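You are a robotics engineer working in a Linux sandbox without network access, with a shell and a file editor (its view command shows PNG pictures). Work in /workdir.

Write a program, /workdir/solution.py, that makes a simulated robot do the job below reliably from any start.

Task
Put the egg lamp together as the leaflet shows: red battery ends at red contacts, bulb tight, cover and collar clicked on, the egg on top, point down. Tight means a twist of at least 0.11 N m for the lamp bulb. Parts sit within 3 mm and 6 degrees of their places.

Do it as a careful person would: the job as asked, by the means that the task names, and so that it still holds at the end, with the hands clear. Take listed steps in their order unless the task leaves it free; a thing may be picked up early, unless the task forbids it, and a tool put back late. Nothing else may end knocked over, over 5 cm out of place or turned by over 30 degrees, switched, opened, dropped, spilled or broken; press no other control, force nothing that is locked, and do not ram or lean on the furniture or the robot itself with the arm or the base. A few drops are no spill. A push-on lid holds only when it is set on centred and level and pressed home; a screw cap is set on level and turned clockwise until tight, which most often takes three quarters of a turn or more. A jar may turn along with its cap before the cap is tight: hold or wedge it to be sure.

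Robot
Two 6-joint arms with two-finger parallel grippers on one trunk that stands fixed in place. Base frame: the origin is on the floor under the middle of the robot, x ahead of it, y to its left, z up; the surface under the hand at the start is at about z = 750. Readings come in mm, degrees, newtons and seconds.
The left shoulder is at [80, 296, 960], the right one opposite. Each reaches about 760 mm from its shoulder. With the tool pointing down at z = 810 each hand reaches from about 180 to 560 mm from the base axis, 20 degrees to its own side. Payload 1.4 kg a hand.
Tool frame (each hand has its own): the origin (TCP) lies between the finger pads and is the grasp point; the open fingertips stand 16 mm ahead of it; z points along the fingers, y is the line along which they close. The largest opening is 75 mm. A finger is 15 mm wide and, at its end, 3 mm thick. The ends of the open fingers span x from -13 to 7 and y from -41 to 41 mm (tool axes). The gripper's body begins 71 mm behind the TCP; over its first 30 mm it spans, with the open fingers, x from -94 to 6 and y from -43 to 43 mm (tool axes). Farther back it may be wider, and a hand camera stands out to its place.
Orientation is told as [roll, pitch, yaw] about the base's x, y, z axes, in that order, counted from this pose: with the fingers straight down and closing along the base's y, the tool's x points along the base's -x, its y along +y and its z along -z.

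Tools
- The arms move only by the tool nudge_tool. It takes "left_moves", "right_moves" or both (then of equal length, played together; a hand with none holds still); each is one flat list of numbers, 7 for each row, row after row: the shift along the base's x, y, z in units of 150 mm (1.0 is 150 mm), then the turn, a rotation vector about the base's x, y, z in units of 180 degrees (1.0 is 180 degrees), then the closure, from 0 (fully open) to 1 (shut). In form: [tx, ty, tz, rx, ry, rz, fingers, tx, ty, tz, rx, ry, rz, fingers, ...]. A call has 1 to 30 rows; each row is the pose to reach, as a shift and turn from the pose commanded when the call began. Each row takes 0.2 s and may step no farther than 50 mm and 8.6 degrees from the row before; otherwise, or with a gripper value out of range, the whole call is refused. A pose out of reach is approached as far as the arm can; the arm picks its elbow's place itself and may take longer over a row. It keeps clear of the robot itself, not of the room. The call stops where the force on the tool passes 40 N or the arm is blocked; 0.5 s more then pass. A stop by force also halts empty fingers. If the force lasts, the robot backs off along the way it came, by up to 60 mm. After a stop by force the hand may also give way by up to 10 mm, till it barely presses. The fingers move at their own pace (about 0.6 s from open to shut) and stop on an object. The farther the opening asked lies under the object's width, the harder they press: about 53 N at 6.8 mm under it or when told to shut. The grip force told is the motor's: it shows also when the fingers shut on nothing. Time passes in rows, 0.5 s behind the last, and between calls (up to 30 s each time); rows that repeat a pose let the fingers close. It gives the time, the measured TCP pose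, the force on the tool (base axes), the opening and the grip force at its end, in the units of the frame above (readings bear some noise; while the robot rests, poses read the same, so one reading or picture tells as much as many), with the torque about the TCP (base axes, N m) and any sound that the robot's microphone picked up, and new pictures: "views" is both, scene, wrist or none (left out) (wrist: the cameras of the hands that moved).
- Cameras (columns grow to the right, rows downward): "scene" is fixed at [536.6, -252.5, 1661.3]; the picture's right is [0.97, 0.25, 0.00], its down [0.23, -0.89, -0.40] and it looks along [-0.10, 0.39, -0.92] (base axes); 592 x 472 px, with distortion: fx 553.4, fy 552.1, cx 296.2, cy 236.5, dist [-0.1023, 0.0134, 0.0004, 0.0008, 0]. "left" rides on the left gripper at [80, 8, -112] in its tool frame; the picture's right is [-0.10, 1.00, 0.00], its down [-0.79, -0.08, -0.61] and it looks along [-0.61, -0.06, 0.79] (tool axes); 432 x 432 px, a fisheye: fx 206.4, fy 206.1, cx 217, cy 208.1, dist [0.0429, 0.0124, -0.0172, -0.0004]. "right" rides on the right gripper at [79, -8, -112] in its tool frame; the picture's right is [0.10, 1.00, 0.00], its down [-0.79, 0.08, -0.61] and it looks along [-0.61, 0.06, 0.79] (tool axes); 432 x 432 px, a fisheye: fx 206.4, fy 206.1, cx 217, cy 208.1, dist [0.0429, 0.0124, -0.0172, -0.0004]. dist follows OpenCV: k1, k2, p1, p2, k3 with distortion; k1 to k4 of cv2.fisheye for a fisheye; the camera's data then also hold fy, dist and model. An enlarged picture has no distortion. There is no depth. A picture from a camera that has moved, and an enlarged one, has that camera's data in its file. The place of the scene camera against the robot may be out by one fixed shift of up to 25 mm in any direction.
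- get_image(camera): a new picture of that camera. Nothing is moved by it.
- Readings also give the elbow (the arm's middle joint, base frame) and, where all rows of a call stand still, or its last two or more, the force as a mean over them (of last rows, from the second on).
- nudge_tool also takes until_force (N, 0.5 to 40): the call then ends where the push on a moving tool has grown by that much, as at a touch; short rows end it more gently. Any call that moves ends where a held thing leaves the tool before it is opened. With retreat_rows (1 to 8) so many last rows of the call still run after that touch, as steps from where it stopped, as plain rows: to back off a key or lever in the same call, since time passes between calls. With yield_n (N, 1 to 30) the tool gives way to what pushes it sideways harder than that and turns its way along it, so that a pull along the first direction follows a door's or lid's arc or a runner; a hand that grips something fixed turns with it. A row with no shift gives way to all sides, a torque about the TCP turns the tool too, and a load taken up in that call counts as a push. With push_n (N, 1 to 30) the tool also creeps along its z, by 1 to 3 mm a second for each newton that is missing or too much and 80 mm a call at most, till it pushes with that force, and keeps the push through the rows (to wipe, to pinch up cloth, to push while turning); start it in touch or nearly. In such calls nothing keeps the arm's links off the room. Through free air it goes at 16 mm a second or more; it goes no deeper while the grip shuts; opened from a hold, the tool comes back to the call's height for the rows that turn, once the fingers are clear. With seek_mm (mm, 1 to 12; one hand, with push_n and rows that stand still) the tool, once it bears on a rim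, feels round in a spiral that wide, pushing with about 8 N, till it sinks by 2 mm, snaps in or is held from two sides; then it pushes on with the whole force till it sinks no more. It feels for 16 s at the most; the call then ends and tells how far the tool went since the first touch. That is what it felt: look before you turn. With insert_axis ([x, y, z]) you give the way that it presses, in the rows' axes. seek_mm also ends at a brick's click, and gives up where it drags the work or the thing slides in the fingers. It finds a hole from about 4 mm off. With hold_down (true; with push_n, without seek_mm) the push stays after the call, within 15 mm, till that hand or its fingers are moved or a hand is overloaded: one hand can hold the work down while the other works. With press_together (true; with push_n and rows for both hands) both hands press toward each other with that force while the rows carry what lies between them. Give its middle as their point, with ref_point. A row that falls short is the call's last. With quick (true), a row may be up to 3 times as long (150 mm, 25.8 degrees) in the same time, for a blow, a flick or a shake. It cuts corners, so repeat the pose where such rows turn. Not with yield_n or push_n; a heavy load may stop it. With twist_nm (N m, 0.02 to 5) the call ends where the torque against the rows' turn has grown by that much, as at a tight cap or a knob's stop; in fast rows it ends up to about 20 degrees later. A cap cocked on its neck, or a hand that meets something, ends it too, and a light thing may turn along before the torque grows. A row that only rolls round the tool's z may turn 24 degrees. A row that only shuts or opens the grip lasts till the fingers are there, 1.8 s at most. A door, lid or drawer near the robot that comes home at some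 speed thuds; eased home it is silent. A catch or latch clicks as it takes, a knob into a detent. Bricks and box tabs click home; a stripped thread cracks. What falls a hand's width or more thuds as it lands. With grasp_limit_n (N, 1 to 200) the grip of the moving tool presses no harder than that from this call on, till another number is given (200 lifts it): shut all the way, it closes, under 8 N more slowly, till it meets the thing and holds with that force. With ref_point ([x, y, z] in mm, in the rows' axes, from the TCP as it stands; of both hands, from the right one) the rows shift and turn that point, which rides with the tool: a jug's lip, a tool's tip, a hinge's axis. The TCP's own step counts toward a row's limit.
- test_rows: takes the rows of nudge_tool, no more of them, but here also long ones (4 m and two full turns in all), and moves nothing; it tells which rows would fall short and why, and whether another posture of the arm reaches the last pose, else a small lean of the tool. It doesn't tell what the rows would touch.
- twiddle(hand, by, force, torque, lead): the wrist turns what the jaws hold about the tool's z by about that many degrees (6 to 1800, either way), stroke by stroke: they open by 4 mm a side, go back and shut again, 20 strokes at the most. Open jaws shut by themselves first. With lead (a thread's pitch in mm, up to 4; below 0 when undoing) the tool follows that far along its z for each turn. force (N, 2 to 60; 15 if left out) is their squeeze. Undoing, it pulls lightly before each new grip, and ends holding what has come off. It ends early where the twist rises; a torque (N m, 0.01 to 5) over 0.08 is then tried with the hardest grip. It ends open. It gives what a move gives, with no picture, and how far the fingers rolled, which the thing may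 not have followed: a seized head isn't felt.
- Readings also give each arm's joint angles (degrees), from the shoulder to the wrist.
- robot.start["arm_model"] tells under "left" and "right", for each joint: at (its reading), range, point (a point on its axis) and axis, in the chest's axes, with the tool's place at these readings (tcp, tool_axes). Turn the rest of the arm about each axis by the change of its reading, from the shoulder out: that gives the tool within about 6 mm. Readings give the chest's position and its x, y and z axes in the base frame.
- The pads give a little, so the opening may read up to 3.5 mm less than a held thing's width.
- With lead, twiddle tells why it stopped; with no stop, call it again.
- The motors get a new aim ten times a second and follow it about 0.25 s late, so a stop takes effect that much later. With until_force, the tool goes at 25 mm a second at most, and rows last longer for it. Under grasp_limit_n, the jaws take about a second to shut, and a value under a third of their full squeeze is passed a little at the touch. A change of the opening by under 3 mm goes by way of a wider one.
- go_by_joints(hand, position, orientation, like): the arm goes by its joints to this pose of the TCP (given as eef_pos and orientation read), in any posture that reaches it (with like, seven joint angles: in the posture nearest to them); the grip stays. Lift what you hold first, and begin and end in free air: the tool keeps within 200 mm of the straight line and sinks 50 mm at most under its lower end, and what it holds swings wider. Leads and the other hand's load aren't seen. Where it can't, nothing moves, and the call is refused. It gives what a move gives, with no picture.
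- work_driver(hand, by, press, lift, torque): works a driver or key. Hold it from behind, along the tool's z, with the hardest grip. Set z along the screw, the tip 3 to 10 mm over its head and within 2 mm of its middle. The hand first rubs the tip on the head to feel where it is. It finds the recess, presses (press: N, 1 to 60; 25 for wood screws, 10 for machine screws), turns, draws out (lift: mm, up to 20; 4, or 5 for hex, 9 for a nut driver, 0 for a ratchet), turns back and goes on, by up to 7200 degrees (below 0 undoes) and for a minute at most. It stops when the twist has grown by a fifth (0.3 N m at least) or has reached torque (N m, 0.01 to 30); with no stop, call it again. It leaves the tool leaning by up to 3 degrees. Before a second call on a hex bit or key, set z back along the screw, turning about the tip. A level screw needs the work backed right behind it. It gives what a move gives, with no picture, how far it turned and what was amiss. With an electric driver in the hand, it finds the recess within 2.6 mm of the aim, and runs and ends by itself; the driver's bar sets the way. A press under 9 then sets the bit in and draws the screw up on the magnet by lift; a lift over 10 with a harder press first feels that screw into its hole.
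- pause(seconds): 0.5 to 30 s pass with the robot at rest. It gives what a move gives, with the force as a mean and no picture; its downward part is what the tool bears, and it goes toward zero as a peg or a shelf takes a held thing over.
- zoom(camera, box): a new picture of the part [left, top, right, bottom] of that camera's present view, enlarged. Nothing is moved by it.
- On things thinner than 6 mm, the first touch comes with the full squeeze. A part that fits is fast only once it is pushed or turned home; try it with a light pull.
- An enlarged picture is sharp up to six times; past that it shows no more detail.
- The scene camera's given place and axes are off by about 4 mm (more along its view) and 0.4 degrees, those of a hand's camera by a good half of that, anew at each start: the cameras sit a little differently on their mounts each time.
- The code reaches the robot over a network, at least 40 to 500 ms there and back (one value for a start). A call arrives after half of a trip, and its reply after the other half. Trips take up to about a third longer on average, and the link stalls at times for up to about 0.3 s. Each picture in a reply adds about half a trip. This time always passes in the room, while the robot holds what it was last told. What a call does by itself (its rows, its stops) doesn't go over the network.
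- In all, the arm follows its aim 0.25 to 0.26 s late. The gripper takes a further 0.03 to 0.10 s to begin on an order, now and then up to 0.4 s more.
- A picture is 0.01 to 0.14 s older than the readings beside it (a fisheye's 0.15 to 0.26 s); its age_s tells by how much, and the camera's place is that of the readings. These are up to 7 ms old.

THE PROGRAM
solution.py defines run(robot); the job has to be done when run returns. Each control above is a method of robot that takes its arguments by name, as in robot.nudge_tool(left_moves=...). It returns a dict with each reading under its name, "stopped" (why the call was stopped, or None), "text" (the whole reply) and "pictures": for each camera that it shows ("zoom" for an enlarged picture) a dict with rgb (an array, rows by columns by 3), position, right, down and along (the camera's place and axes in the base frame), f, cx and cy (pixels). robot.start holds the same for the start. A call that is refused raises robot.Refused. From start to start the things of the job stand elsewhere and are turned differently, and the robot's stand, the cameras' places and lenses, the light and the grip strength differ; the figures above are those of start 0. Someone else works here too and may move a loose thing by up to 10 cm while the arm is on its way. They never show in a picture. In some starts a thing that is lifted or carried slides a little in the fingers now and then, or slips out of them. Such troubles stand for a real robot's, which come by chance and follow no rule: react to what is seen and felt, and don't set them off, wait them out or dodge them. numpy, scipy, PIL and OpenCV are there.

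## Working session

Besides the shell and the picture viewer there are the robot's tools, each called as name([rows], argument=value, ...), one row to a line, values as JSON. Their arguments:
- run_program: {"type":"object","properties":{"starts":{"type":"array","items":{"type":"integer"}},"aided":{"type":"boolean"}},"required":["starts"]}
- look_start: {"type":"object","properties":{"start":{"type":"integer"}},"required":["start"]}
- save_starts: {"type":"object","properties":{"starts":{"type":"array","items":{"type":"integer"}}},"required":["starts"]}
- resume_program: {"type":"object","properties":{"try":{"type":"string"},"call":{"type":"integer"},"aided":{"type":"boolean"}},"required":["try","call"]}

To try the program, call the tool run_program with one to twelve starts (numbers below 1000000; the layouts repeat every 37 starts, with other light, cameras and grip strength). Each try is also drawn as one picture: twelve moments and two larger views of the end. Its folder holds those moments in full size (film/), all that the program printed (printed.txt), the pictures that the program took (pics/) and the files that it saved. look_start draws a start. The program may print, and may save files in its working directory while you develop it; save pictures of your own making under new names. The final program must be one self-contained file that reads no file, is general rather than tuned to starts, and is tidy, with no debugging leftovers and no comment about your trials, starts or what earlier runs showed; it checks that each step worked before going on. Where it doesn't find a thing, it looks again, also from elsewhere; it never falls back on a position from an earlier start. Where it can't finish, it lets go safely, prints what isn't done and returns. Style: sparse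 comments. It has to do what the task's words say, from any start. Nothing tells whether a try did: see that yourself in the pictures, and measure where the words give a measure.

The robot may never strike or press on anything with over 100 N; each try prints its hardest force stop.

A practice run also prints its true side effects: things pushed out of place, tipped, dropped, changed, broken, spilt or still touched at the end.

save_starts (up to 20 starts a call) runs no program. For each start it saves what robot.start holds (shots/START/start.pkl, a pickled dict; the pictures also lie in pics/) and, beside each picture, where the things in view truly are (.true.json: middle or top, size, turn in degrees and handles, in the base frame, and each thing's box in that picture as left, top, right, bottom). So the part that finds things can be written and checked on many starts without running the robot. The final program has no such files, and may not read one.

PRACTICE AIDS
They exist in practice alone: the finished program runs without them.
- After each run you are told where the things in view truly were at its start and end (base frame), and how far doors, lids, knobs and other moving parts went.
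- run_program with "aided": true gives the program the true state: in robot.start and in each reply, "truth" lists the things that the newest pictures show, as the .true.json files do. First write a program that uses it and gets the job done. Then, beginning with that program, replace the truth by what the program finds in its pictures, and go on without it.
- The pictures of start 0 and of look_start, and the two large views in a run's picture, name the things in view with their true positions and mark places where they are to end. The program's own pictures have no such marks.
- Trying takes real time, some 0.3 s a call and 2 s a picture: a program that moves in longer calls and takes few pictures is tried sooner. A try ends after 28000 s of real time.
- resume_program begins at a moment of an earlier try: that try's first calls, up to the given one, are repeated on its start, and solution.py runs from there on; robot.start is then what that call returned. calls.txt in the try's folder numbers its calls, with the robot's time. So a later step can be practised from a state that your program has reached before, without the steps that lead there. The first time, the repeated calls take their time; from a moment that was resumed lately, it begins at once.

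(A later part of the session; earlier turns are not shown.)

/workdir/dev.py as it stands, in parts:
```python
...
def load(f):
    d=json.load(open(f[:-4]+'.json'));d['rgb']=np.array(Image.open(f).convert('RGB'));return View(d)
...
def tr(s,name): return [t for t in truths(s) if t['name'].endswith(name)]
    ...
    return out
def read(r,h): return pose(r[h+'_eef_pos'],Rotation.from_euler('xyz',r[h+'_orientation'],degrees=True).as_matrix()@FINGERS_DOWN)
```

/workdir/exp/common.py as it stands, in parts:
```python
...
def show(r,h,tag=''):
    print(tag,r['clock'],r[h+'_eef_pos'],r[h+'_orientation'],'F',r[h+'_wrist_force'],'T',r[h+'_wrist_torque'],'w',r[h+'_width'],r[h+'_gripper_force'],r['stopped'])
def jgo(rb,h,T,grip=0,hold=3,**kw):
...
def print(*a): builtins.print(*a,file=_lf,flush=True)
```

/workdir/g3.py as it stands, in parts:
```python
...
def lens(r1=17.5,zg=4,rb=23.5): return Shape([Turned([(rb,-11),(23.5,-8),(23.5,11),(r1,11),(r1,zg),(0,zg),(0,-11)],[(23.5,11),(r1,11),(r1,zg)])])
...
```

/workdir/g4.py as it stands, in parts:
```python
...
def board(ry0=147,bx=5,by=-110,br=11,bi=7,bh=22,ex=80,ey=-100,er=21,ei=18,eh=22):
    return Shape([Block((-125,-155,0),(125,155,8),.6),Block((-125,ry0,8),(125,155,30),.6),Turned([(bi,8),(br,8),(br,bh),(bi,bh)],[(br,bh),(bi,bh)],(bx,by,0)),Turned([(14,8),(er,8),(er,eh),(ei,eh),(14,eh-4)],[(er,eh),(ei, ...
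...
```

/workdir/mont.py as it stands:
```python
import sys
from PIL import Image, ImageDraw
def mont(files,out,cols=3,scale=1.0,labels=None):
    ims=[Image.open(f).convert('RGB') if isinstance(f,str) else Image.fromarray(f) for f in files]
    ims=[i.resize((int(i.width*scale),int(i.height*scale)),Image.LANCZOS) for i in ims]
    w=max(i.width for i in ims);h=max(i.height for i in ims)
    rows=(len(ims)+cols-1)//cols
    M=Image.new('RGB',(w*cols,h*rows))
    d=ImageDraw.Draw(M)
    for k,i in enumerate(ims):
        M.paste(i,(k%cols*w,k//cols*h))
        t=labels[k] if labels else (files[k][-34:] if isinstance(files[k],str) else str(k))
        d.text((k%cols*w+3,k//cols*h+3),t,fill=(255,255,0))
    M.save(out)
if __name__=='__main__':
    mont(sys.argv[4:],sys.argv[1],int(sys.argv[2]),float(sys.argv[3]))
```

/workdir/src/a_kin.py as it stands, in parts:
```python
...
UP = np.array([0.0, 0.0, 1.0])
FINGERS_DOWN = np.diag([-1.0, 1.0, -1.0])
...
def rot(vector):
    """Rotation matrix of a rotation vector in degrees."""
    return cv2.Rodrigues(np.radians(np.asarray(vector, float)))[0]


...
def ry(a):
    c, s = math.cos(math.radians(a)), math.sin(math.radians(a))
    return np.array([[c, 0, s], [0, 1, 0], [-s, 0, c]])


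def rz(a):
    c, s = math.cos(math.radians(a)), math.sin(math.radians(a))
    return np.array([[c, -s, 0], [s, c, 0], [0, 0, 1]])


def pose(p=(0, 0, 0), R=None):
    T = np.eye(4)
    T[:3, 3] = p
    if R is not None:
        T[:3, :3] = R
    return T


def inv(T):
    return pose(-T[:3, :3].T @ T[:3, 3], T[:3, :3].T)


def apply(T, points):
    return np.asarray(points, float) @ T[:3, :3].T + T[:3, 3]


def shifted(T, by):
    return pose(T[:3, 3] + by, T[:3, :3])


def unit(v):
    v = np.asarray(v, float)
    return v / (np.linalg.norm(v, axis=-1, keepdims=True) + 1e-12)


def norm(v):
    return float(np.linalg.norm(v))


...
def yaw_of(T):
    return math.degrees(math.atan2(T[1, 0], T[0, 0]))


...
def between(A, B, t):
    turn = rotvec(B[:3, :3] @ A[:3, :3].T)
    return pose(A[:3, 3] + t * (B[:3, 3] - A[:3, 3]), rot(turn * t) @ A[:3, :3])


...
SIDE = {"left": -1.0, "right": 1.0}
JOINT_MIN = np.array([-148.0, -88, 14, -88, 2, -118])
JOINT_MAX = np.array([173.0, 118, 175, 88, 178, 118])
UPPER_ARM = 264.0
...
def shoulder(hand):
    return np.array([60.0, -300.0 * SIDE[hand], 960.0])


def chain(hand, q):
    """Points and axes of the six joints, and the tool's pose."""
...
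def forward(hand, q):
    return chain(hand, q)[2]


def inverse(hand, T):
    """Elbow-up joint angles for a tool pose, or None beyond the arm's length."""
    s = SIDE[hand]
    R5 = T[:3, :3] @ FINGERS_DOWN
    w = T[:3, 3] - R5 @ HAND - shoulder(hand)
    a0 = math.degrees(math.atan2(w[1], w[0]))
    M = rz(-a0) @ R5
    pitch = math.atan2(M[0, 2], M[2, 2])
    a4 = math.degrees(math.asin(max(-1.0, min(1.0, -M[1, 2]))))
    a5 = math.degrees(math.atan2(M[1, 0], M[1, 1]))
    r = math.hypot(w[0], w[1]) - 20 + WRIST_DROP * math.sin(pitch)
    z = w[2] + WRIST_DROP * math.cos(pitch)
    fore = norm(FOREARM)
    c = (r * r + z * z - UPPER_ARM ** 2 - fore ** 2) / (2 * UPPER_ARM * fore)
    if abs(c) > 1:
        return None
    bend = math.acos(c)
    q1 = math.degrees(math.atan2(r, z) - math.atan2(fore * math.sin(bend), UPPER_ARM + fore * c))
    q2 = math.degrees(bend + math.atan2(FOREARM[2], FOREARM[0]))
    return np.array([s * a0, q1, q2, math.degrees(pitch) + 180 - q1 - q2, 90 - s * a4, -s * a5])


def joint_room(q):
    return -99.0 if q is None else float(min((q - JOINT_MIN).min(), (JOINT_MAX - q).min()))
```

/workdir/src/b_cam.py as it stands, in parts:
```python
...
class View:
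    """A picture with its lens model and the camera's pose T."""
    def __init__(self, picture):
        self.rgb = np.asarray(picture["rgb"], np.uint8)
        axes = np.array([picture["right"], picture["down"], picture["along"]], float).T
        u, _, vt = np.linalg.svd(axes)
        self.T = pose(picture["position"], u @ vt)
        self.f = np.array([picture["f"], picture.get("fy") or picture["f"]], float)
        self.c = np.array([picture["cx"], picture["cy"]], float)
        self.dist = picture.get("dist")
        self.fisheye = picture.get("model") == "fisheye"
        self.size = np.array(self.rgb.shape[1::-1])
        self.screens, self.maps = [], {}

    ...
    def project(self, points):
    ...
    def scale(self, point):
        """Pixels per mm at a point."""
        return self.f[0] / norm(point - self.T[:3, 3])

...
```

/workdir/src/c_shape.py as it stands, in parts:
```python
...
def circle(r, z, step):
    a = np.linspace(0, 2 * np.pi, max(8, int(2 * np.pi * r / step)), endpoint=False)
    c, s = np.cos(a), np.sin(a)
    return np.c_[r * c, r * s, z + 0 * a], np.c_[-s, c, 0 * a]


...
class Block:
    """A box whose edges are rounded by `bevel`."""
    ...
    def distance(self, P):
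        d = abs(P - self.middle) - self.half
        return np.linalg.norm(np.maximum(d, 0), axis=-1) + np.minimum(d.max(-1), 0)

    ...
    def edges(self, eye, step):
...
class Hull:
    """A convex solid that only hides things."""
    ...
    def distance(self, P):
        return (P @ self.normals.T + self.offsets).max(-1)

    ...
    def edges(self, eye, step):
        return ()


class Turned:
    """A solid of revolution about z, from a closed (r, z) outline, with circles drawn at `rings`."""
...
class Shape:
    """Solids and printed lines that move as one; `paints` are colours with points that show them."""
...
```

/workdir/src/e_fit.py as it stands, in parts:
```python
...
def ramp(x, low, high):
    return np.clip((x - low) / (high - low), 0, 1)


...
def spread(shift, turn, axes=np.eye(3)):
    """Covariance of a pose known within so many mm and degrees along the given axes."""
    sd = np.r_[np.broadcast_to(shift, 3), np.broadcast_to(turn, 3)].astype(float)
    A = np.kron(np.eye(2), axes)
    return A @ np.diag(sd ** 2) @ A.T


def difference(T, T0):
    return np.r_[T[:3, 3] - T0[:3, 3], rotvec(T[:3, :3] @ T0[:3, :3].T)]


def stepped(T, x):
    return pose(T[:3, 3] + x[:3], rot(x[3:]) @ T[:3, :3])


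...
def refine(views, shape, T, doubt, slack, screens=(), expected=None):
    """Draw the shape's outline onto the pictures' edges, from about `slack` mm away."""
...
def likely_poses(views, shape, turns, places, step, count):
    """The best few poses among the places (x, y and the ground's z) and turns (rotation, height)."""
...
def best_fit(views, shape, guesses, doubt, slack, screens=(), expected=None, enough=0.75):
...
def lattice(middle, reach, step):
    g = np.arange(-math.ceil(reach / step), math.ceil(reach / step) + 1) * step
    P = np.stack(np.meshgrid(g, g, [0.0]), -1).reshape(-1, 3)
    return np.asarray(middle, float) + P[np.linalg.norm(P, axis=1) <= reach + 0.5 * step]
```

View /workdir/tmp/a.png

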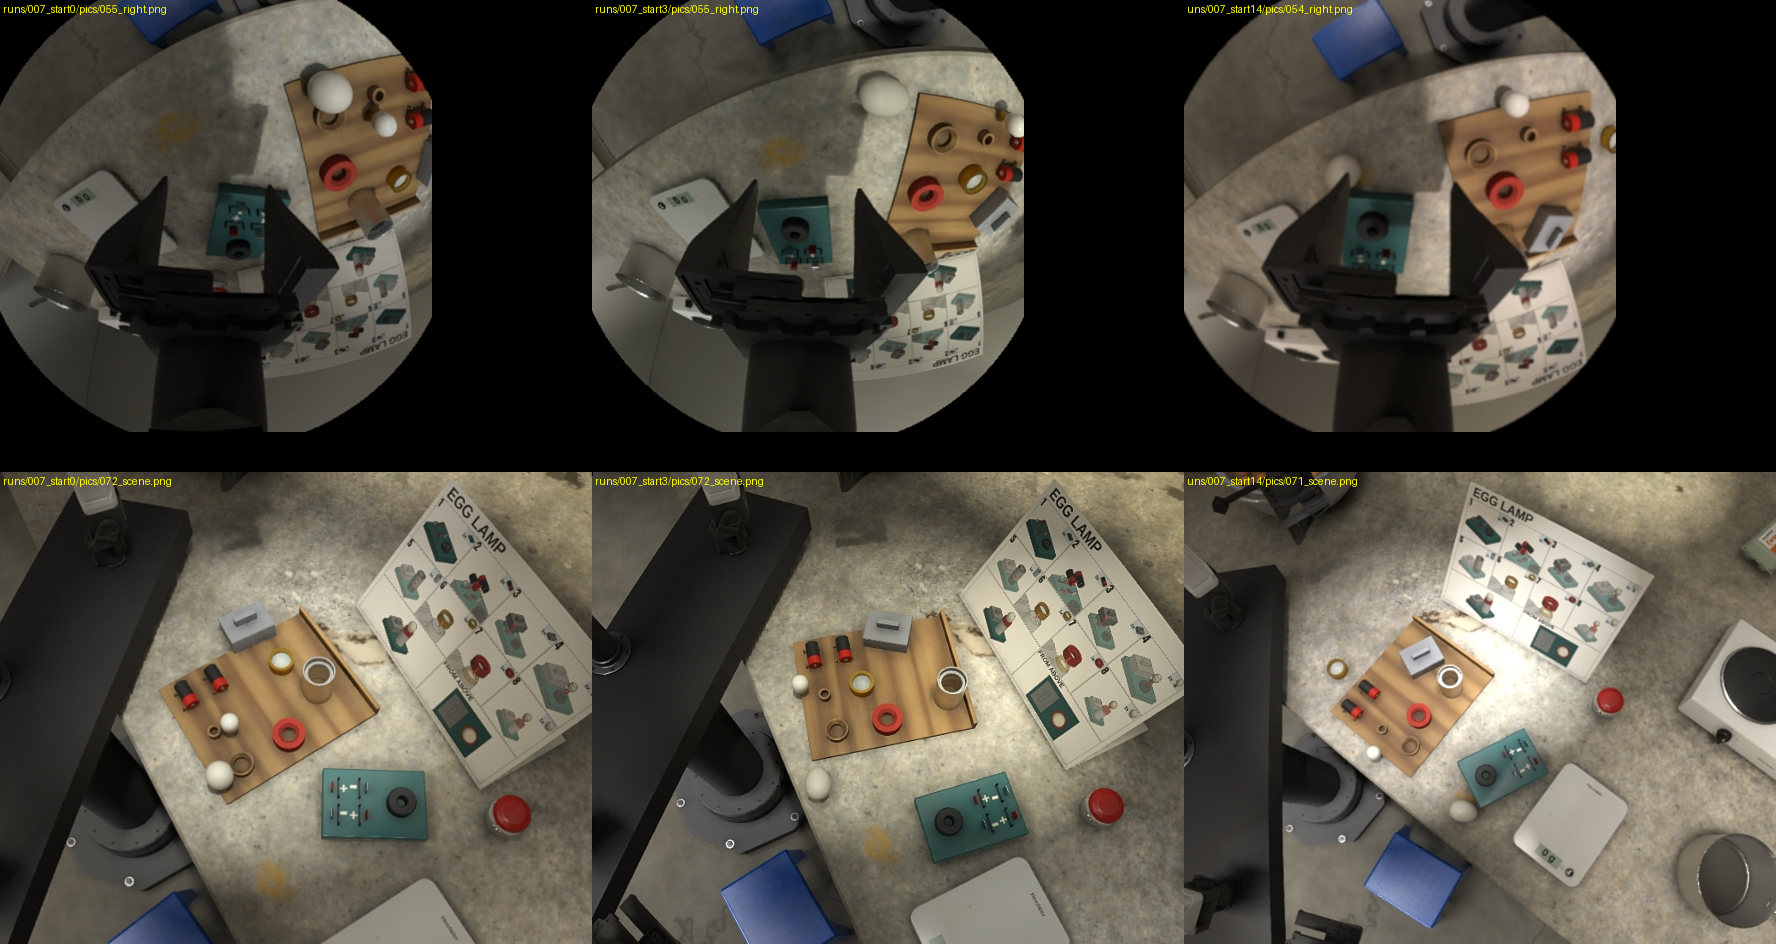

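```bash
cd /workdir; cat > src/d_parts.py <<'E'


# ---------------------------------------------------------------- the things' shapes, in mm

TABLE = 750.0
BOARD_TOP = 8.0
EGG_RING = np.array([80.0, -100, 0])
PLATE = 26.0
SOCKET = np.array([42.0, 0, 0])
BOSS_TOP = 44.9
BAY_X, BAY_Y = -42.3, 22.1


def ring(r, z):
    return circle(r, z, r)[0]


def base_shape():
    solids = [Block((-85, -57.5, 0), (85, 57.5, PLATE), 2.5),
              Turned([(7.5, PLATE), (23.7, PLATE), (23.7, 41.5), (21.7, BOSS_TOP), (9.4, BOSS_TOP), (7.5, 41.9)],
                     [(21.7, BOSS_TOP), (9.4, BOSS_TOP)], SOCKET)]
    lines = []
    for bay in (1, -1):
        y = bay * BAY_Y
        minus, plus = np.array([BAY_X + bay * 8.1, y + 4.2, PLATE]), np.array([BAY_X - bay * 8.1, y, PLATE])
        for end in (1, -1):
            solids.append(Block((BAY_X + end * 26.7, y - 6.9, PLATE), (BAY_X + end * 28.9, y + 6.9, 48.5), drawn=end != bay))
            x = BAY_X + end * 17.1
            solids.append(Block((x - 1.6, y - 14, PLATE), (x + 1.6, y + 14, PLATE + 0.7)))
            lines.append([minus + (-5, end * 2.7, 0), minus + (5, end * 2.7, 0)])
            lines.append([minus + (end * 5.3, -2, 0), minus + (end * 5.3, 2, 0)])
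            for side in (1, -1):
                solids.append(Block((x - 1.6, y + side * 14, PLATE), (x + 1.6, y + side * 16.4, 39.5)))
                lines.append([plus + (side * 2, 1.07 + end * 1.43, 0), plus + (side * 5.5, 1.07 + end * 1.43, 0)])
                lines.append([plus + (end * 1.43, side * 2, 0), plus + (end * 1.43, side * 5.5, 0)])
    return Shape(solids, lines, 3.0, [("teal", [(x, y, PLATE) for x in (-76, 0, 76) for y in (-49, 49)])])


def board_shape():
    solids = [Block((-125, -155, 0), (125, 155, BOARD_TOP), 0.6), Block((-125, 147.4, BOARD_TOP), (125, 155, 30), 0.6),
              Turned([(7, 8), (10.5, 8), (10.5, 20), (7, 20)], [(10.5, 20), (7, 20)], (5, -110, 0)),
              Turned([(14, 8), (20.5, 8), (20.5, 21), (17.5, 21), (14, 17)], [(20.5, 21), (17.5, 21)], EGG_RING)]
    for x in (-97, -63):
        for y in (-133.2, -102.8, -73.2, -42.8):
            solids.append(Block((x - 1.6, y - 1.2, BOARD_TOP), (x + 1.6, y + 1.2, 24), drawn=False))
    return Shape(solids, step=4.0, paints=[("wood", [(x, y, BOARD_TOP) for x in (-110, -37, 37, 110) for y in (-140, -70, 0, 70, 135)])])


def scale_shape():
    lines = [[(s * 85, -90, 16), (s * 85, 90, 16)] for s in (1, -1)] + [[(-65, s * 110, 16), (65, s * 110, 16)] for s in (1, -1)]
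    return Shape([Block((-85, -110, 0), (85, 110, 16), drawn=False)], lines, 8.0, [("plain", ring(70, 18))])


def egg_shape():
    t = np.linspace(0, np.pi, 33)
    return Shape([Turned(np.c_[22.46 * np.sin(t) * (1 + 0.108 * np.cos(t)), 31 * np.cos(t)])], paints=[("plain", ring(15, 3))])


def turns(step, period=360, lean=0, height=0.0):
    """A way to rest, as (rotation, height of the middle) for every heading."""
    return [(rz(a) @ ry(lean), height) for a in np.arange(0, period, step)]


def upright(height, lean=0):
    return turns(360, 360, lean, height)


Kind = namedtuple("Kind", "shape rests step lean", defaults=(5.0, 5.0))
KINDS = {
    "board": Kind(board_shape(), [turns(5)], 10.0, 0.02),
    "base": Kind(base_shape(), [turns(8)], 6.0, 0.02),
    "scale": Kind(scale_shape(), [turns(7.5, 180)], 8.0, 0.02),
    "battery": Kind(Shape([Turned([(0, -25), (13, -25), (13, 23.2), (0, 23.2)], [(13, -25), (13, 7.5), (13, 23.2)]),
                           Turned([(0, 23.2), (3, 23.2), (3, 25), (0, 25)], drawn=False)],
                          paints=[("red", ring(8, 17)), ("plain", ring(6, -9))]),
                    [turns(20, lean=90, height=15), upright(25) + upright(25, 180)], 4.0, 1.0),
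    "cover": Kind(Shape([Block((-33.5, -43.5, -26), (33.5, 43.5, 7.8), 1.0), Block((-5.8, -20.3, 6), (5.8, 20.3, 26), 2.0)],
                        paints=[("plain", ring(28, 7))]),
                  [turns(15, 180, height=26)]),
    "collar": Kind(Shape([Turned([(28, -11), (28, 11), (18.1, 11), (12.5, 5), (12.5, 1), (24.3, 1), (24.3, -11)],
                                 [(28, 11), (18.1, 11), (12.5, 5)])], paints=[("red", ring(23, 10))]),
                   [upright(11)]),
    "lens": Kind(Shape([Turned([(23.5, -11), (23.5, 11), (18.15, 11), (18.15, 0.1), (0, 0.1), (0, -11)],
                               [(23.5, 11), (18.15, 11), (18.15, 0.1)])], paints=[("brass", ring(21, 10))]),
                 [upright(11)], 4.0),
    "chimney": Kind(Shape([Turned([(27, -39), (27, 39), (25.5, 39), (24.3, 35), (24.3, 28), (19, 28), (19, 25), (24.5, 25), (24.5, -39)],
                                  [(27, 39), (19, 28)])]),
                    [upright(39), turns(15, lean=90, height=27)]),
    "egg": Kind(egg_shape(), [upright(31), turns(30, lean=76, height=22)]),
    "bulb": Kind(Shape([Turned([(0, -26.5), (5.6, -26.5), (6.63, -25), (6.63, -8.2), (0, -8.2)]),
                        Turned([(0, -8.2), (6.9, -8.2), (15, 3.1), (15, 18), (11.3, 24.85), (0, 26.5)])],
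                       step=1.5, paints=[("plain", ring(8, 13))]),
                 [upright(26.5), turns(20, lean=80, height=14)], 4.0, 1.5),
}

FINGER = [(16, -7, 3.0), (-10.8, -28, 7.8), (-47, -66, 22.9), (-71, -90, 23.5)]


@lru_cache(None)
def hand_shape(width, whole=False):
    """The gripper in the tool's frame; the whole hand also has its motor and camera."""
    solids = [Block((-94, -50, -120), (8, 50, -66))]
    for s in (1, -1):
        for ends in zip(FINGER, FINGER[1:]):
            solids.append(Hull([(x, s * (width / 2 + y), z) for z, back, thick in ends
                                for x, y in ((6, 0), (6, thick), (back / 2, 0), (back / 2, 0.8 * thick), (back, 0), (back, 0.4 * thick))]))
    if whole:
        solids += [Block((-84, -40, -200), (-4, 40, -120)), Block((8, -15, -140), (62, 15, -112)), Block((62, -28, -148), (112, 28, -98))]
    return Shape(solids)


def finger_edges(width):
    w, lines = width / 2, []
    for s in (1, -1):
        lines += [[(6, s * (w + 3.1), 15), (6, s * (w + 7.8), -10.8)], [(6, s * (w + 7.8), -10.8), (6, s * (w + 22.9), -47)],
                  [(5, s * w, 16), (-7, s * w, 16)], [(-7, s * w, 16), (-18, s * w, 0)]]
        lines += [[(6, s * (w + 0.2), 16), (6, s * (w + 2.3), 16)]] * 3
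    return Shape([], lines)
E
cat > t1.py <<'E'
from dev import *
# scene search for board/base and wrist registration on start pictures
def register(v,shape,T):
    tr_=[(rot([a,b,y])@T[:3,:3],0.) for a in(-6,0,6) for b in(-6,0,6) for y in range(-9,10,3)]
    ray=unit(T[:3,3]-v.T[:3,3])
    places=np.concatenate([lattice(T[:3,3]+ray*d,65,6) for d in(-24,0,24)])
    return best_fit([v],shape,likely_poses([v],shape,tr_,places,6,8),spread(30,5),8,enough=.8)
for s in map(int,sys.argv[1:]):
    st=pickle.load(open(f'shots/{s}/start.pkl','rb'));v=View(st['pictures']['scene']);o=[s]
    for n in('board','base'):
        t=time.time();k=KINDS[n];b=tr(s,n)[0];T=pose(b['centre'][:2]+[750],rz(b['yaw']))
        F=best_fit([v],k.shape,likely_poses([v],k.shape,k.rests[0],lattice((500,0,750),400,k.step),k.step,6),spread(15,(.4,.4,10)),k.step)
        o+=[n,round(F.score,2),difference(F.T,T).round()[[0,1,2,5]],round(time.time()-t)]
        if n=='board':B=F.T
    for h in('left','right'):
        t=time.time();v=View(st['pictures'][h]);v.screens=[(hand_shape(75),read(st,h))];F=register(v,KINDS['board'].shape,B)
        o+=[h,round(F.score,2),difference(F.T,B).round(),round(time.time()-t)]
    print(*o,flush=True)
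E
export OMP_NUM_THREADS=1; (python3 t1.py 0 1 2 3 4 5 6 7 8 9 > tmp/o1 2>&1 &  python3 t1.py 10 11 12 13 14 15 16 17 18 19 > tmp/o2 2>&1; wait); cat tmp/o1 tmp/o2
```

```text
0 board 0.76 [-14.  -0.   5.  -0.] 2 base 0.79 [-13.   2.   5.   0.] 1 left 0.74 [13. -9. -4. -2. -1.  2.] 2 right 0.7 [-10. -31. -35.  -5.   4.   5.] 1
1 board 0.71 [-22. -12.   2.   0.] 2 base 0.79 [-23.  -8.  -1.  -0.] 1 left 0.66 [26.  4.  1. -2. -2. -2.] 2 right 0.58 [34.  0. -5. -1. -2. -3.] 1
2 board 0.78 [-14. -11.   1.  -0.] 2 base 0.74 [-15. -10.  -4.  -1.] 2 left 0.63 [17. 18.  0.  1. -1. -1.] 2 right 0.64 [ -0.   3. -14.  -4.  -1.   7.] 2
3 board 0.75 [-1. 16. -4. -1.] 2 base 0.82 [-4. 16. -6. -1.] 2 left 0.7 [-14. -19.   6.  -2.   3.   2.] 2 right 0.67 [ -2. -61. -20.  -1.   5.  -2.] 1
4 board 0.79 [11.  8.  7.  0.] 2 base 0.77 [10.  9. 11. -0.] 1 left 0.69 [-10. -18.  -3.  -2.  -1.   2.] 3 right 0.61 [-22. -29. -23.  -4.   3.   2.] 2
5 board 0.52 [-4. 10.  2. -0.] 2 base 0.81 [-5. 11.  3. -1.] 2 left 0.68 [ -9.   7. -12.   2.   3.   3.] 2 right 0.61 [-3. -0.  5.  3.  3. -0.] 3
6 board 0.47 [71. 61.  1. -0.] 2 base 0.79 [22.  7.  8. -0.] 1 left 0.39 [-58. -34.  24.   8.  -3.   1.] 2 right 0.68 [-81. -31.  15.   3.  -2.   5.] 3
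7 board 0.6 [  7. -11.  -0.  -0.] 2 base 0.79 [  8. -10.   1.   0.] 1 left 0.7 [-21.  17.  -8.   1.   3.   0.] 2 right 0.68 [ 6. 20. 12.  1. -4.  0.] 2
8 board 0.74 [-8.  4. -0.  0.] 2 base 0.78 [-8.  4.  2. -0.] 1 left 0.77 [ 5. -1.  0.  0. -0. -2.] 2 right 0.63 [-14.  -3.  -5.   0.   3.   2.] 2
9 board 0.74 [ 4. -1.  6.  1.] 2 base 0.81 [7. 2. 1. 0.] 1 left 0.64 [ -6.   5. -10.  -0.   0.  -0.] 2 right 0.71 [24. -5. -3. -2.  3. -3.] 2
10 board 0.81 [10. -9.  4. -0.] 2 base 0.78 [ 13. -10.  -3.  -0.] 1 left 0.75 [-9.  0. -1. -0. -2. -4.] 3 right 0.63 [14. 14. 17.  1. -5. -3.] 2
11 board 0.68 [-14. -13.  -1.   0.] 2 base 0.78 [-15. -14.  -1.  -0.] 2 left 0.64 [ 6.  9. -4. -2.  2.  1.] 2 right 0.57 [ 2. -4. -6.  5.  3. -2.] 2
12 board 0.84 [-6.  7. 11.  0.] 2 base 0.77 [-5. 11.  7.  1.] 1 left 0.77 [-15. -20. -15.   1.   1.  -6.] 3 right 0.75 [  3. -14. -16.  -0.   1.  -1.] 2
13 board 0.79 [-24.  -5.   3.   1.] 1 base 0.74 [-23.  -3.   3.   0.] 1 left 0.58 [ 24.   1. -13.   4.  -3.  -2.] 2 right 0.64 [  1.  10. -10.   0.   4.   3.] 2
14 board 0.87 [-22.   5.   4.   0.] 1 base 0.72 [-23.   5.   4.   0.] 2 left 0.75 [19. -7. -3. -1. -1.  1.] 2 right 0.75 [19. 14.  8.  2. -2.  1.] 2
15 board 0.65 [-12.  17.   7.   0.] 2 base 0.58 [-9. 18.  4.  0.] 2 left 0.58 [ 11. -22.  -7.  -2.   1.   3.] 2 right 0.64 [ 21. -23.   0.   0.  -1.  -3.] 2
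16 board 0.75 [ 5.  8.  7. -0.] 2 base 0.79 [ 7. 11.  6.  1.] 2 left 0.67 [ 2. -9.  0. -2. -2.  2.] 3 right 0.66 [ -4. -20. -19.  -1.   1.  -0.] 2
17 board 0.67 [-4. 23.  2. -0.] 2 base 0.79 [-2. 23. -1. -0.] 2 left 0.76 [ 11. -22.  -4.  -0.  -2.   2.] 3 right 0.73 [  1. -25.  -4.   1.   2.  -2.] 2
18 board 0.71 [16.  5.  7.  0.] 2 base 0.78 [18.  5.  5. -0.] 2 left 0.77 [-38.  -2. -11.   0.   3.  -3.] 2 right 0.71 [-36. -26. -22.  -2.   4.   0.] 2
19 board 0.52 [20.  5.  9.  0.] 2 base 0.77 [23.  9.  2. -0.] 1 left 0.78 [ -5. -24.  -3.  -2.  -4.  -1.] 3 right 0.68 [ -4. -15. -14.  -1.  -2.  -3.] 2
```

```bash
cd /workdir; cat > src/f_world.py <<'E'


# ---------------------------------------------------------------- what is believed about things, cameras and arms

class Trouble(Exception):
    """A step went wrong in a way that another attempt may mend."""


def carry(point, pivot):
    """How a small shift and turn about `pivot` move a pose at `point`."""
    A = np.eye(6)
    A[:3, 3:] = np.cross(np.eye(3), point - pivot).T * math.pi / 180
    return A


class Belief:
    """One Kalman filter over the things' poses and the errors of the arms and the scene camera."""

    FIT_ERROR = spread(0.25, 0.2)

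    def __init__(self):
        self.slots, self.P = {}, np.zeros((0, 0))

    def reset(self, member, doubt, kept_share=0.0):
        if member not in self.slots:
            self.slots[member] = slice(len(self.P), len(self.P) + len(doubt))
            self.P = linalg.block_diag(self.P, 0 * doubt)
        slot = self.slots[member]
        self.P[slot] *= kept_share
        self.P[:, slot] *= kept_share
        self.P[slot, slot] += doubt

    def relative(self, thing, eye):
        """How the state bears on the thing's pose as that eye sees it, and how unsure that pose is."""
        J = np.zeros((6, len(self.P)))
        J[:, self.slots[thing]] = np.eye(6)
        J[:, self.slots[eye]] = -eye.lever(thing.T[:3, 3])
        return J, J @ self.P @ J.T + self.FIT_ERROR

    def update(self, thing, eye, seen, information):
        J, doubt = self.relative(thing, eye)
        K = np.linalg.solve(doubt, J @ self.P).T
        step = K @ difference(seen, thing.T)
        self.P -= K @ (doubt - np.linalg.inv(np.linalg.inv(doubt) + information)) @ K.T
        self.P = (self.P + self.P.T) / 2
        for member, slot in self.slots.items():
            member.absorb(step[slot])


class Thing:
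    def __init__(self, name):
        self.name, self.kind, self.shape = name, KINDS[name], KINDS[name].shape
        self.T = None

    def absorb(self, step):
        if self.T is not None:
            self.T = stepped(self.T, step)

    def doubt(self, shift, turn):
        lean = min(self.kind.lean, turn)
        return spread((shift, shift, min(shift, 3 * self.kind.lean)), (lean, lean, turn))

    def skin(self):
        return apply(self.T, self.shape.skin)


class Eye:
    """A camera whose pictures are given the pose that it is believed to have."""

    def __init__(self, robot, name):
        self.robot, self.name = robot, name
        self.lens = View(robot.start["pictures"][name])

    def snap(self):
        return self.place(View(self.robot.get_image(camera=self.name)["pictures"][self.name]))

    def zoom(self, points):
        self.lens.T = self.camera()
        u = np.clip(self.lens.project(points), 0, self.lens.size)
        half = int(np.clip(np.ptp(u, axis=0).max() / 2 + 12, 38, 125))
        x, y = np.clip((u.min(0) + u.max(0)) / 2, half, self.lens.size - half).astype(int).tolist()
        reply = self.robot.zoom(camera=self.name, box=[x - half, y - half, x + half, y + half])
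        return self.place(View(reply["pictures"]["zoom"]))


class SceneCamera(Eye):
    def __init__(self, robot):
        super().__init__(robot, "scene")
        self.T = self.lens.T

    def camera(self):
        return self.T

    def absorb(self, step):
        self.T = stepped(self.T, step)

    def lever(self, point):
        return carry(point, self.T[:3, 3])

    def place(self, view):
        view.T = self.T
        return view


class Arm(Eye):
    """An arm driven by true tool poses; `errors` holds its joint offsets, its shift and its present play."""

    PLAY = spread(1.2, 0.25)
    UNKNOWN = linalg.block_diag(np.diag(np.array([2.0, 4, 5, 5, 3, 4, 25, 25, 25]) ** 2), PLAY)

    def __init__(self, robot, name):
        super().__init__(robot, name)
        self.errors = np.zeros(15)
        self.load, self.grasp, self.opening = None, None, 75.0
        self.note(robot.start)
        self.command = self.reading
        self.given_mount = inv(self.reading) @ self.lens.T
        self.mount = self.given_mount
        self.last_seen_from = self.T

    def note(self, reply):
        R = Rotation.from_euler("xyz", reply[self.name + "_orientation"], degrees=True).as_matrix()
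        self.reading = pose(reply[self.name + "_eef_pos"], R @ FINGERS_DOWN)
        self.width = reply[self.name + "_width"]
        self.force = np.array(reply[self.name + "_wrist_force"], float)
        return reply

    def true(self, reading):
        T = forward(self.name, inverse(self.name, reading) + self.errors[:6])
        return stepped(shifted(T, self.errors[6:9]), self.errors[9:])

    def joints_for(self, T):
        return inverse(self.name, shifted(stepped(T, -self.errors[9:]), -self.errors[6:9])) - self.errors[:6]

    def room(self, T):
        """Degrees left to the nearest joint limit or to a straight elbow."""
        q = self.joints_for(T)
        return min((q - JOINT_MIN).min(), (JOINT_MAX - q).min(), q[2] + self.errors[2] - JOINT_MIN[2])

    @property
    def T(self):
        return self.true(self.reading)

    @property
    def aim(self):
        return self.true(self.command)

    def camera(self):
        return self.T @ self.mount

    def absorb(self, step):
        self.errors += step

    def lever(self, point):
        points, axes, T = chain(self.name, inverse(self.name, self.reading) + self.errors[:6])
        point = point - self.errors[6:9]
        joints = np.c_[np.cross(axes, point - points) * math.pi / 180, axes].T
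        return np.c_[joints, np.eye(6)[:, :3], carry(point, T[:3, 3])]

    def place(self, view):
        self.reading = view.given @ inv(self.given_mount)
        view.T = self.camera()
        view.screens = [(hand_shape(round(self.width)), self.T)]
        if self.load:
            self.load.T = self.T @ self.grasp
        return view

    def play(self, readings, rest=0, may_stop=False, **options):
        """Send poses, as the motors are to read them, then `rest` rows that stand still."""
        todo = list(readings) + readings[-1:] * rest
        while todo:
            now, todo = todo[:30], todo[30:]
            rows = [np.r_[difference(T, self.command) / np.repeat([150, 180], 3), 1 - self.opening / 75] for T in now]
            reply = self.note(self.robot.nudge_tool(**{self.name + "_moves": np.ravel(rows).tolist()}, **options))
            self.command = self.reading if reply["stopped"] else now[-1]
            if reply["stopped"] and not may_stop:
                raise Trouble(reply["stopped"])
            if reply["stopped"]:
                break
        return reply

    def slide(self, *way, step=8.0, **options):
        """Move the tool along straight lines, `step` mm to a row."""
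        poses = [self.aim]
        for B in way:
            A = poses[-1]
            d = difference(B, A)
            n = 1 + int(max(norm(d[:3]) / step, norm(d[3:]) / min(0.6 * step, 7)))
            poses += [between(A, B, (i + 1) / n) for i in range(n)]
        if min(self.room(T) for T in poses[1:]) < -4:
            raise Trouble("a pose is out of reach")
        return self.play([forward(self.name, self.joints_for(T)) for T in poses[1:]], **options)

    def swing(self, A, B, step):
        """Readings along the straight way in joint space between two tool poses."""
        a, b = self.joints_for(A), self.joints_for(B)
        probes = [forward(self.name, q) for q in np.linspace(a, b, 7)]
        d = np.array([difference(Q, P) for P, Q in zip(probes, probes[1:])]) * 6
        n = 1 + int(max(np.linalg.norm(d[:, :3], axis=1).max() / step, np.linalg.norm(d[:, 3:], axis=1).max() / min(0.5 * step, 7.5)))
        return [forward(self.name, q) for q in np.linspace(a, b, n + 1)[1:]]

    def open(self, width, rest=2):
        self.load, self.opening = None, min(width, 75.0)
        return self.play([self.command], rest)

    def close(self, force):
        self.opening = 0.0
        return self.play([self.command], 3, grasp_limit_n=force)
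E
python3 - <<'E'
s=open('/workdir/src/a_kin.py').read()
s=s.replace('''    """Elbow-up joint angles for a tool pose, or None beyond the arm's length."""''','''    """Elbow-up joint angles for a tool pose; beyond the arm's length the elbow is straight."""''')
s=s.replace('''    c = (r * r + z * z - UPPER_ARM ** 2 - fore ** 2) / (2 * UPPER_ARM * fore)
    if abs(c) > 1:
        return None
''','''    c = max(-1.0, min(1.0, (r * r + z * z - UPPER_ARM ** 2 - fore ** 2) / (2 * UPPER_ARM * fore)))
''')
s=s[:s.index('\n\ndef joint_room')]
s=s.replace("JOINT_MIN = np.array([-148.0, -88, 14, -88, 2, -118])","JOINT_MIN = np.array([-148.0, -88, 22, -88, 2, -118])")
open('/workdir/src/a_kin.py','w').write(s)
s=open('/workdir/src/b_cam.py').read()
s=s.replace('self.T = pose(picture["position"], u @ vt)','self.T = self.given = pose(picture["position"], u @ vt)')
open('/workdir/src/b_cam.py','w').write(s)
E
cat > src/g_see.py <<'E'


# ---------------------------------------------------------------- looking

def levelled(T):
    return pose([T[0, 3], T[1, 3], TABLE], rz(yaw_of(T)))


def heading(hand, point):
    d = point - shoulder(hand)
    return math.degrees(math.atan2(d[1], d[0]))


def span(hand, points):
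    return np.linalg.norm((points - shoulder(hand))[..., :2], axis=-1)


class Watcher:
    """Keeps track of where the things and the hands truly are."""

    def __init__(self, robot):
        self.robot, self.belief = robot, Belief()
        self.scene, self.left, self.right = SceneCamera(robot), Arm(robot, "left"), Arm(robot, "right")
        self.board, self.base, self.scale = Thing("board"), Thing("base"), Thing("scale")
        self.parts = [Thing(n) for n in ("collar", "battery", "battery", "lens", "cover", "chimney", "egg", "bulb")]
        self.mounted = {}
        self.table_edge = None
        self.belief.reset(self.scene, spread(10, 0.4))
        for arm in (self.left, self.right):
            self.belief.reset(arm, Arm.UNKNOWN)

    def others(self, *but):
        return [t for t in [self.board, self.base, self.scale] + self.parts if t.T is not None and t not in but]

    def screens(self, thing):
        return [(t.shape, t.T) for t in self.others(thing)]

    def ground(self, middle, reach, step):
        """A lattice of places on the table and the board."""
        P = lattice([middle[0], middle[1], TABLE], reach, step)
        if self.board.T is not None:
            inset = ([125, 155] - abs(apply(inv(self.board.T), P)[:, :2])).min(1)
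            P[:, 2] += BOARD_TOP * ramp(inset, -20, 5)
        return P

    def put(self, thing, T, doubt):
        thing.T = T
        self.belief.reset(thing, doubt)

    def fade_play(self, arm):
        """An arm's play is new once it has moved some way."""
        d = difference(arm.T, arm.last_seen_from)
        share = math.exp(-(norm(d[:3]) + 3 * norm(d[3:]) + 3) / 150)
        arm.last_seen_from = arm.T
        first = self.belief.slots[arm].start + 9
        self.belief.blend(slice(first, first + 6), share, (1 - share ** 2) * Arm.PLAY)
        arm.errors[9:] *= share

    def sight(self, eye, view, thing, least=0.5):
        """Find the thing about where it is expected in that view and learn from it."""
        doubt = self.belief.relative(thing, eye)[1]
        reach = 3 * math.sqrt(np.linalg.eigvalsh(doubt[:3, :3]).max())
        step = max(reach / 8, 2.5 / view.scale(thing.T[:3, 3]))
        guesses = likely_poses([view], thing.shape, [(thing.T[:3, :3], 0)], lattice(thing.T[:3, 3], reach, step), step, 2)
        fit = best_fit([view], thing.shape, guesses + [thing.T], doubt, 2 * step, self.screens(thing), thing.T)
        if fit.score < least or difference(fit.T, thing.T) @ np.linalg.solve(doubt, difference(fit.T, thing.T)) > 36:
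            return False
        self.belief.update(thing, eye, fit.T, fit.information)
        eye.place(view)
        return True

    def search(self, thing, views, middle, reach):
        """Seek the thing within `reach` of a place, in each way that it can rest."""
        kind, best = thing.kind, Fit(0.0, None, None)
        places = self.ground(middle, reach, kind.step)
        for other in self.others(thing, self.board):
            places = places[other.shape.bounds.distance(apply(inv(other.T), places + 12 * UP)) > 0]
        for rest in kind.rests:
            guesses = likely_poses(views, thing.shape, rest, places, kind.step, 5)
            fit = best_fit(views, thing.shape, guesses, thing.doubt(10, 10) + spread(3, 0.3), kind.step, self.screens(thing), enough=0.7)
            best = fit if fit.score > best.score else best
            if best.score > 0.7:
                break
        if best.score > 0.45:
            self.put(thing, levelled(best.T) if kind.lean < 0.1 else best.T, thing.doubt(3, 4))
        return best.score > 0.45

    def find_board(self, view):
        """The board fixes the frame in which everything else is placed."""
        kind = self.board.kind
        guesses = likely_poses([view], kind.shape, kind.rests[0], self.ground((450, 0), 450, kind.step), kind.step, 12)
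        fit = best_fit([view], kind.shape, guesses, spread(15, (0.4, 0.4, 10)), kind.step)
        if fit.score > 0.55:
            self.put(self.board, levelled(fit.T), spread(0.02, 0.01))
            self.scene.T = self.board.T @ inv(fit.T) @ self.scene.T
            self.sight(self.scene, self.scene.place(view), self.board)
        return fit.score > 0.55

    def find_table_edge(self, views):
        """The table's edge runs somewhere in front of the board."""
        line = Shape([], [[(-150, 0, 0), (400, 0, 0)]], 12.0)
        places = apply(self.board.T, np.outer(np.arange(150, 350, 4), [0, -1, 0]))
        slants = [(self.board.T[:3, :3] @ rz(a), 0) for a in np.arange(-30, 31, 1.5)]
        fit = best_fit(views, line, likely_poses(views, line, slants, places, 4, 4), spread((5, 5, 1), (0.1, 0.1, 2)), 4)
        self.table_edge = fit.T if fit.score > 0.35 else self.board.T @ pose((0, -165, 0))

    def align_fingers(self, arm, views):
        """Correct where the camera sits on the hand, from the fingers' edges."""
        for view in views:
            view.T, view.screens = arm.given_mount, []
        shape = finger_edges(75)
        places = np.concatenate([lattice(UP * z, 10, 1) for z in range(-8, 9, 2)])
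        guesses = likely_poses(views, shape, upright(0), places, 1, 4)
        fit = best_fit(views, shape, guesses, spread(4, 0.05), 1.5, expected=pose())
        if fit.score > 0.45:
            arm.mount = inv(fit.T) @ arm.given_mount
        return fit.score > 0.45

    def register(self, arm, view):
        """Learn the arm's errors from the board, even where they are still large."""
        arm.place(view)
        self.fade_play(arm)
        arm.place(view)
        shape, T = self.board.shape, self.board.T
        slants = [(rot([a, b, c]) @ T[:3, :3], 0) for a in (-6, 0, 6) for b in (-6, 0, 6) for c in range(-9, 10, 3)]
        places = np.concatenate([lattice(T[:3, 3] + unit(T[:3, 3] - view.T[:3, 3]) * d, 80, 6) for d in (-24, 0, 24)])
        fit = best_fit([view], shape, likely_poses([view], shape, slants, places, 6, 6) + [T], spread(30, 5), 8, self.screens(self.board))
        if fit.score < 0.52:
            return False
        step = difference(fit.T, T)
        if step @ np.linalg.solve(self.belief.relative(self.board, arm)[1] + spread(2, 0.5), step) > 36:
            return False
        seen = inv(view.T) @ fit.T
        for _ in range(3):
            self.belief.update(self.board, arm, arm.camera() @ seen, 0 * fit.information)
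        return self.sight(arm, arm.place(view), self.board)

    def look(self, arm, thing, view=None):
        """Measure the thing afresh with the hand's camera; False if it is not about where it was."""
        self.fade_play(arm)
        self.belief.blend(self.belief.slots[thing], 1.0, thing.doubt(2.5, 1.5))
        return self.sight(arm, arm.place(view) if view else arm.zoom(thing.skin()), thing)

    def look_at_load(self, arm, view=None):
        """Measure how the thing lies in the fingers; False if it isn't there."""
        thing = arm.load
        view = arm.place(view) if view else arm.zoom(apply(arm.T @ arm.grasp, thing.shape.skin))
        R = arm.T[:3, :3]
        doubt = spread((4, 0.5, 4), (1, 8, 1), R)
        fit = refine([view], thing.shape, thing.T, doubt, 2.0, self.screens(thing))
        if fit.score < 0.75:
            slants = [(rot(R[:, 1] * a) @ thing.T[:3, :3], 0) for a in range(-24, 25, 4)]
            places = thing.T[:3, 3] + lattice((0, 0, 0), 14, 1) @ R[:, [0, 2, 1]].T
            other = best_fit([view], thing.shape, likely_poses([view], thing.shape, slants, places, 1, 5), doubt, 1.5, self.screens(thing), thing.T)
            fit = other if other.score > fit.score else fit
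        if fit.score > 0.45:
            arm.grasp, thing.T = inv(arm.T) @ fit.T, fit.T
        return fit.score > 0.45
E
python3 - <<'E'
s=open('/workdir/src/f_world.py').read()
a=s.index("    def reset(self");b=s.index("    def relative(self")
s=s[:a]+'''    def blend(self, slot, share, doubt):
        """Keep a share of what is known about a slot and add new doubt."""
        self.P[slot] *= share
        self.P[:, slot] *= share
        self.P[slot, slot] += doubt

    def reset(self, member, doubt):
        if member not in self.slots:
            self.slots[member] = slice(len(self.P), len(self.P) + len(doubt))
            self.P = linalg.block_diag(self.P, doubt)
        self.blend(self.slots[member], 0.0, doubt)

'''+s[b:]
open('/workdir/src/f_world.py','w').write(s)
E
```

```text
(no output)
```

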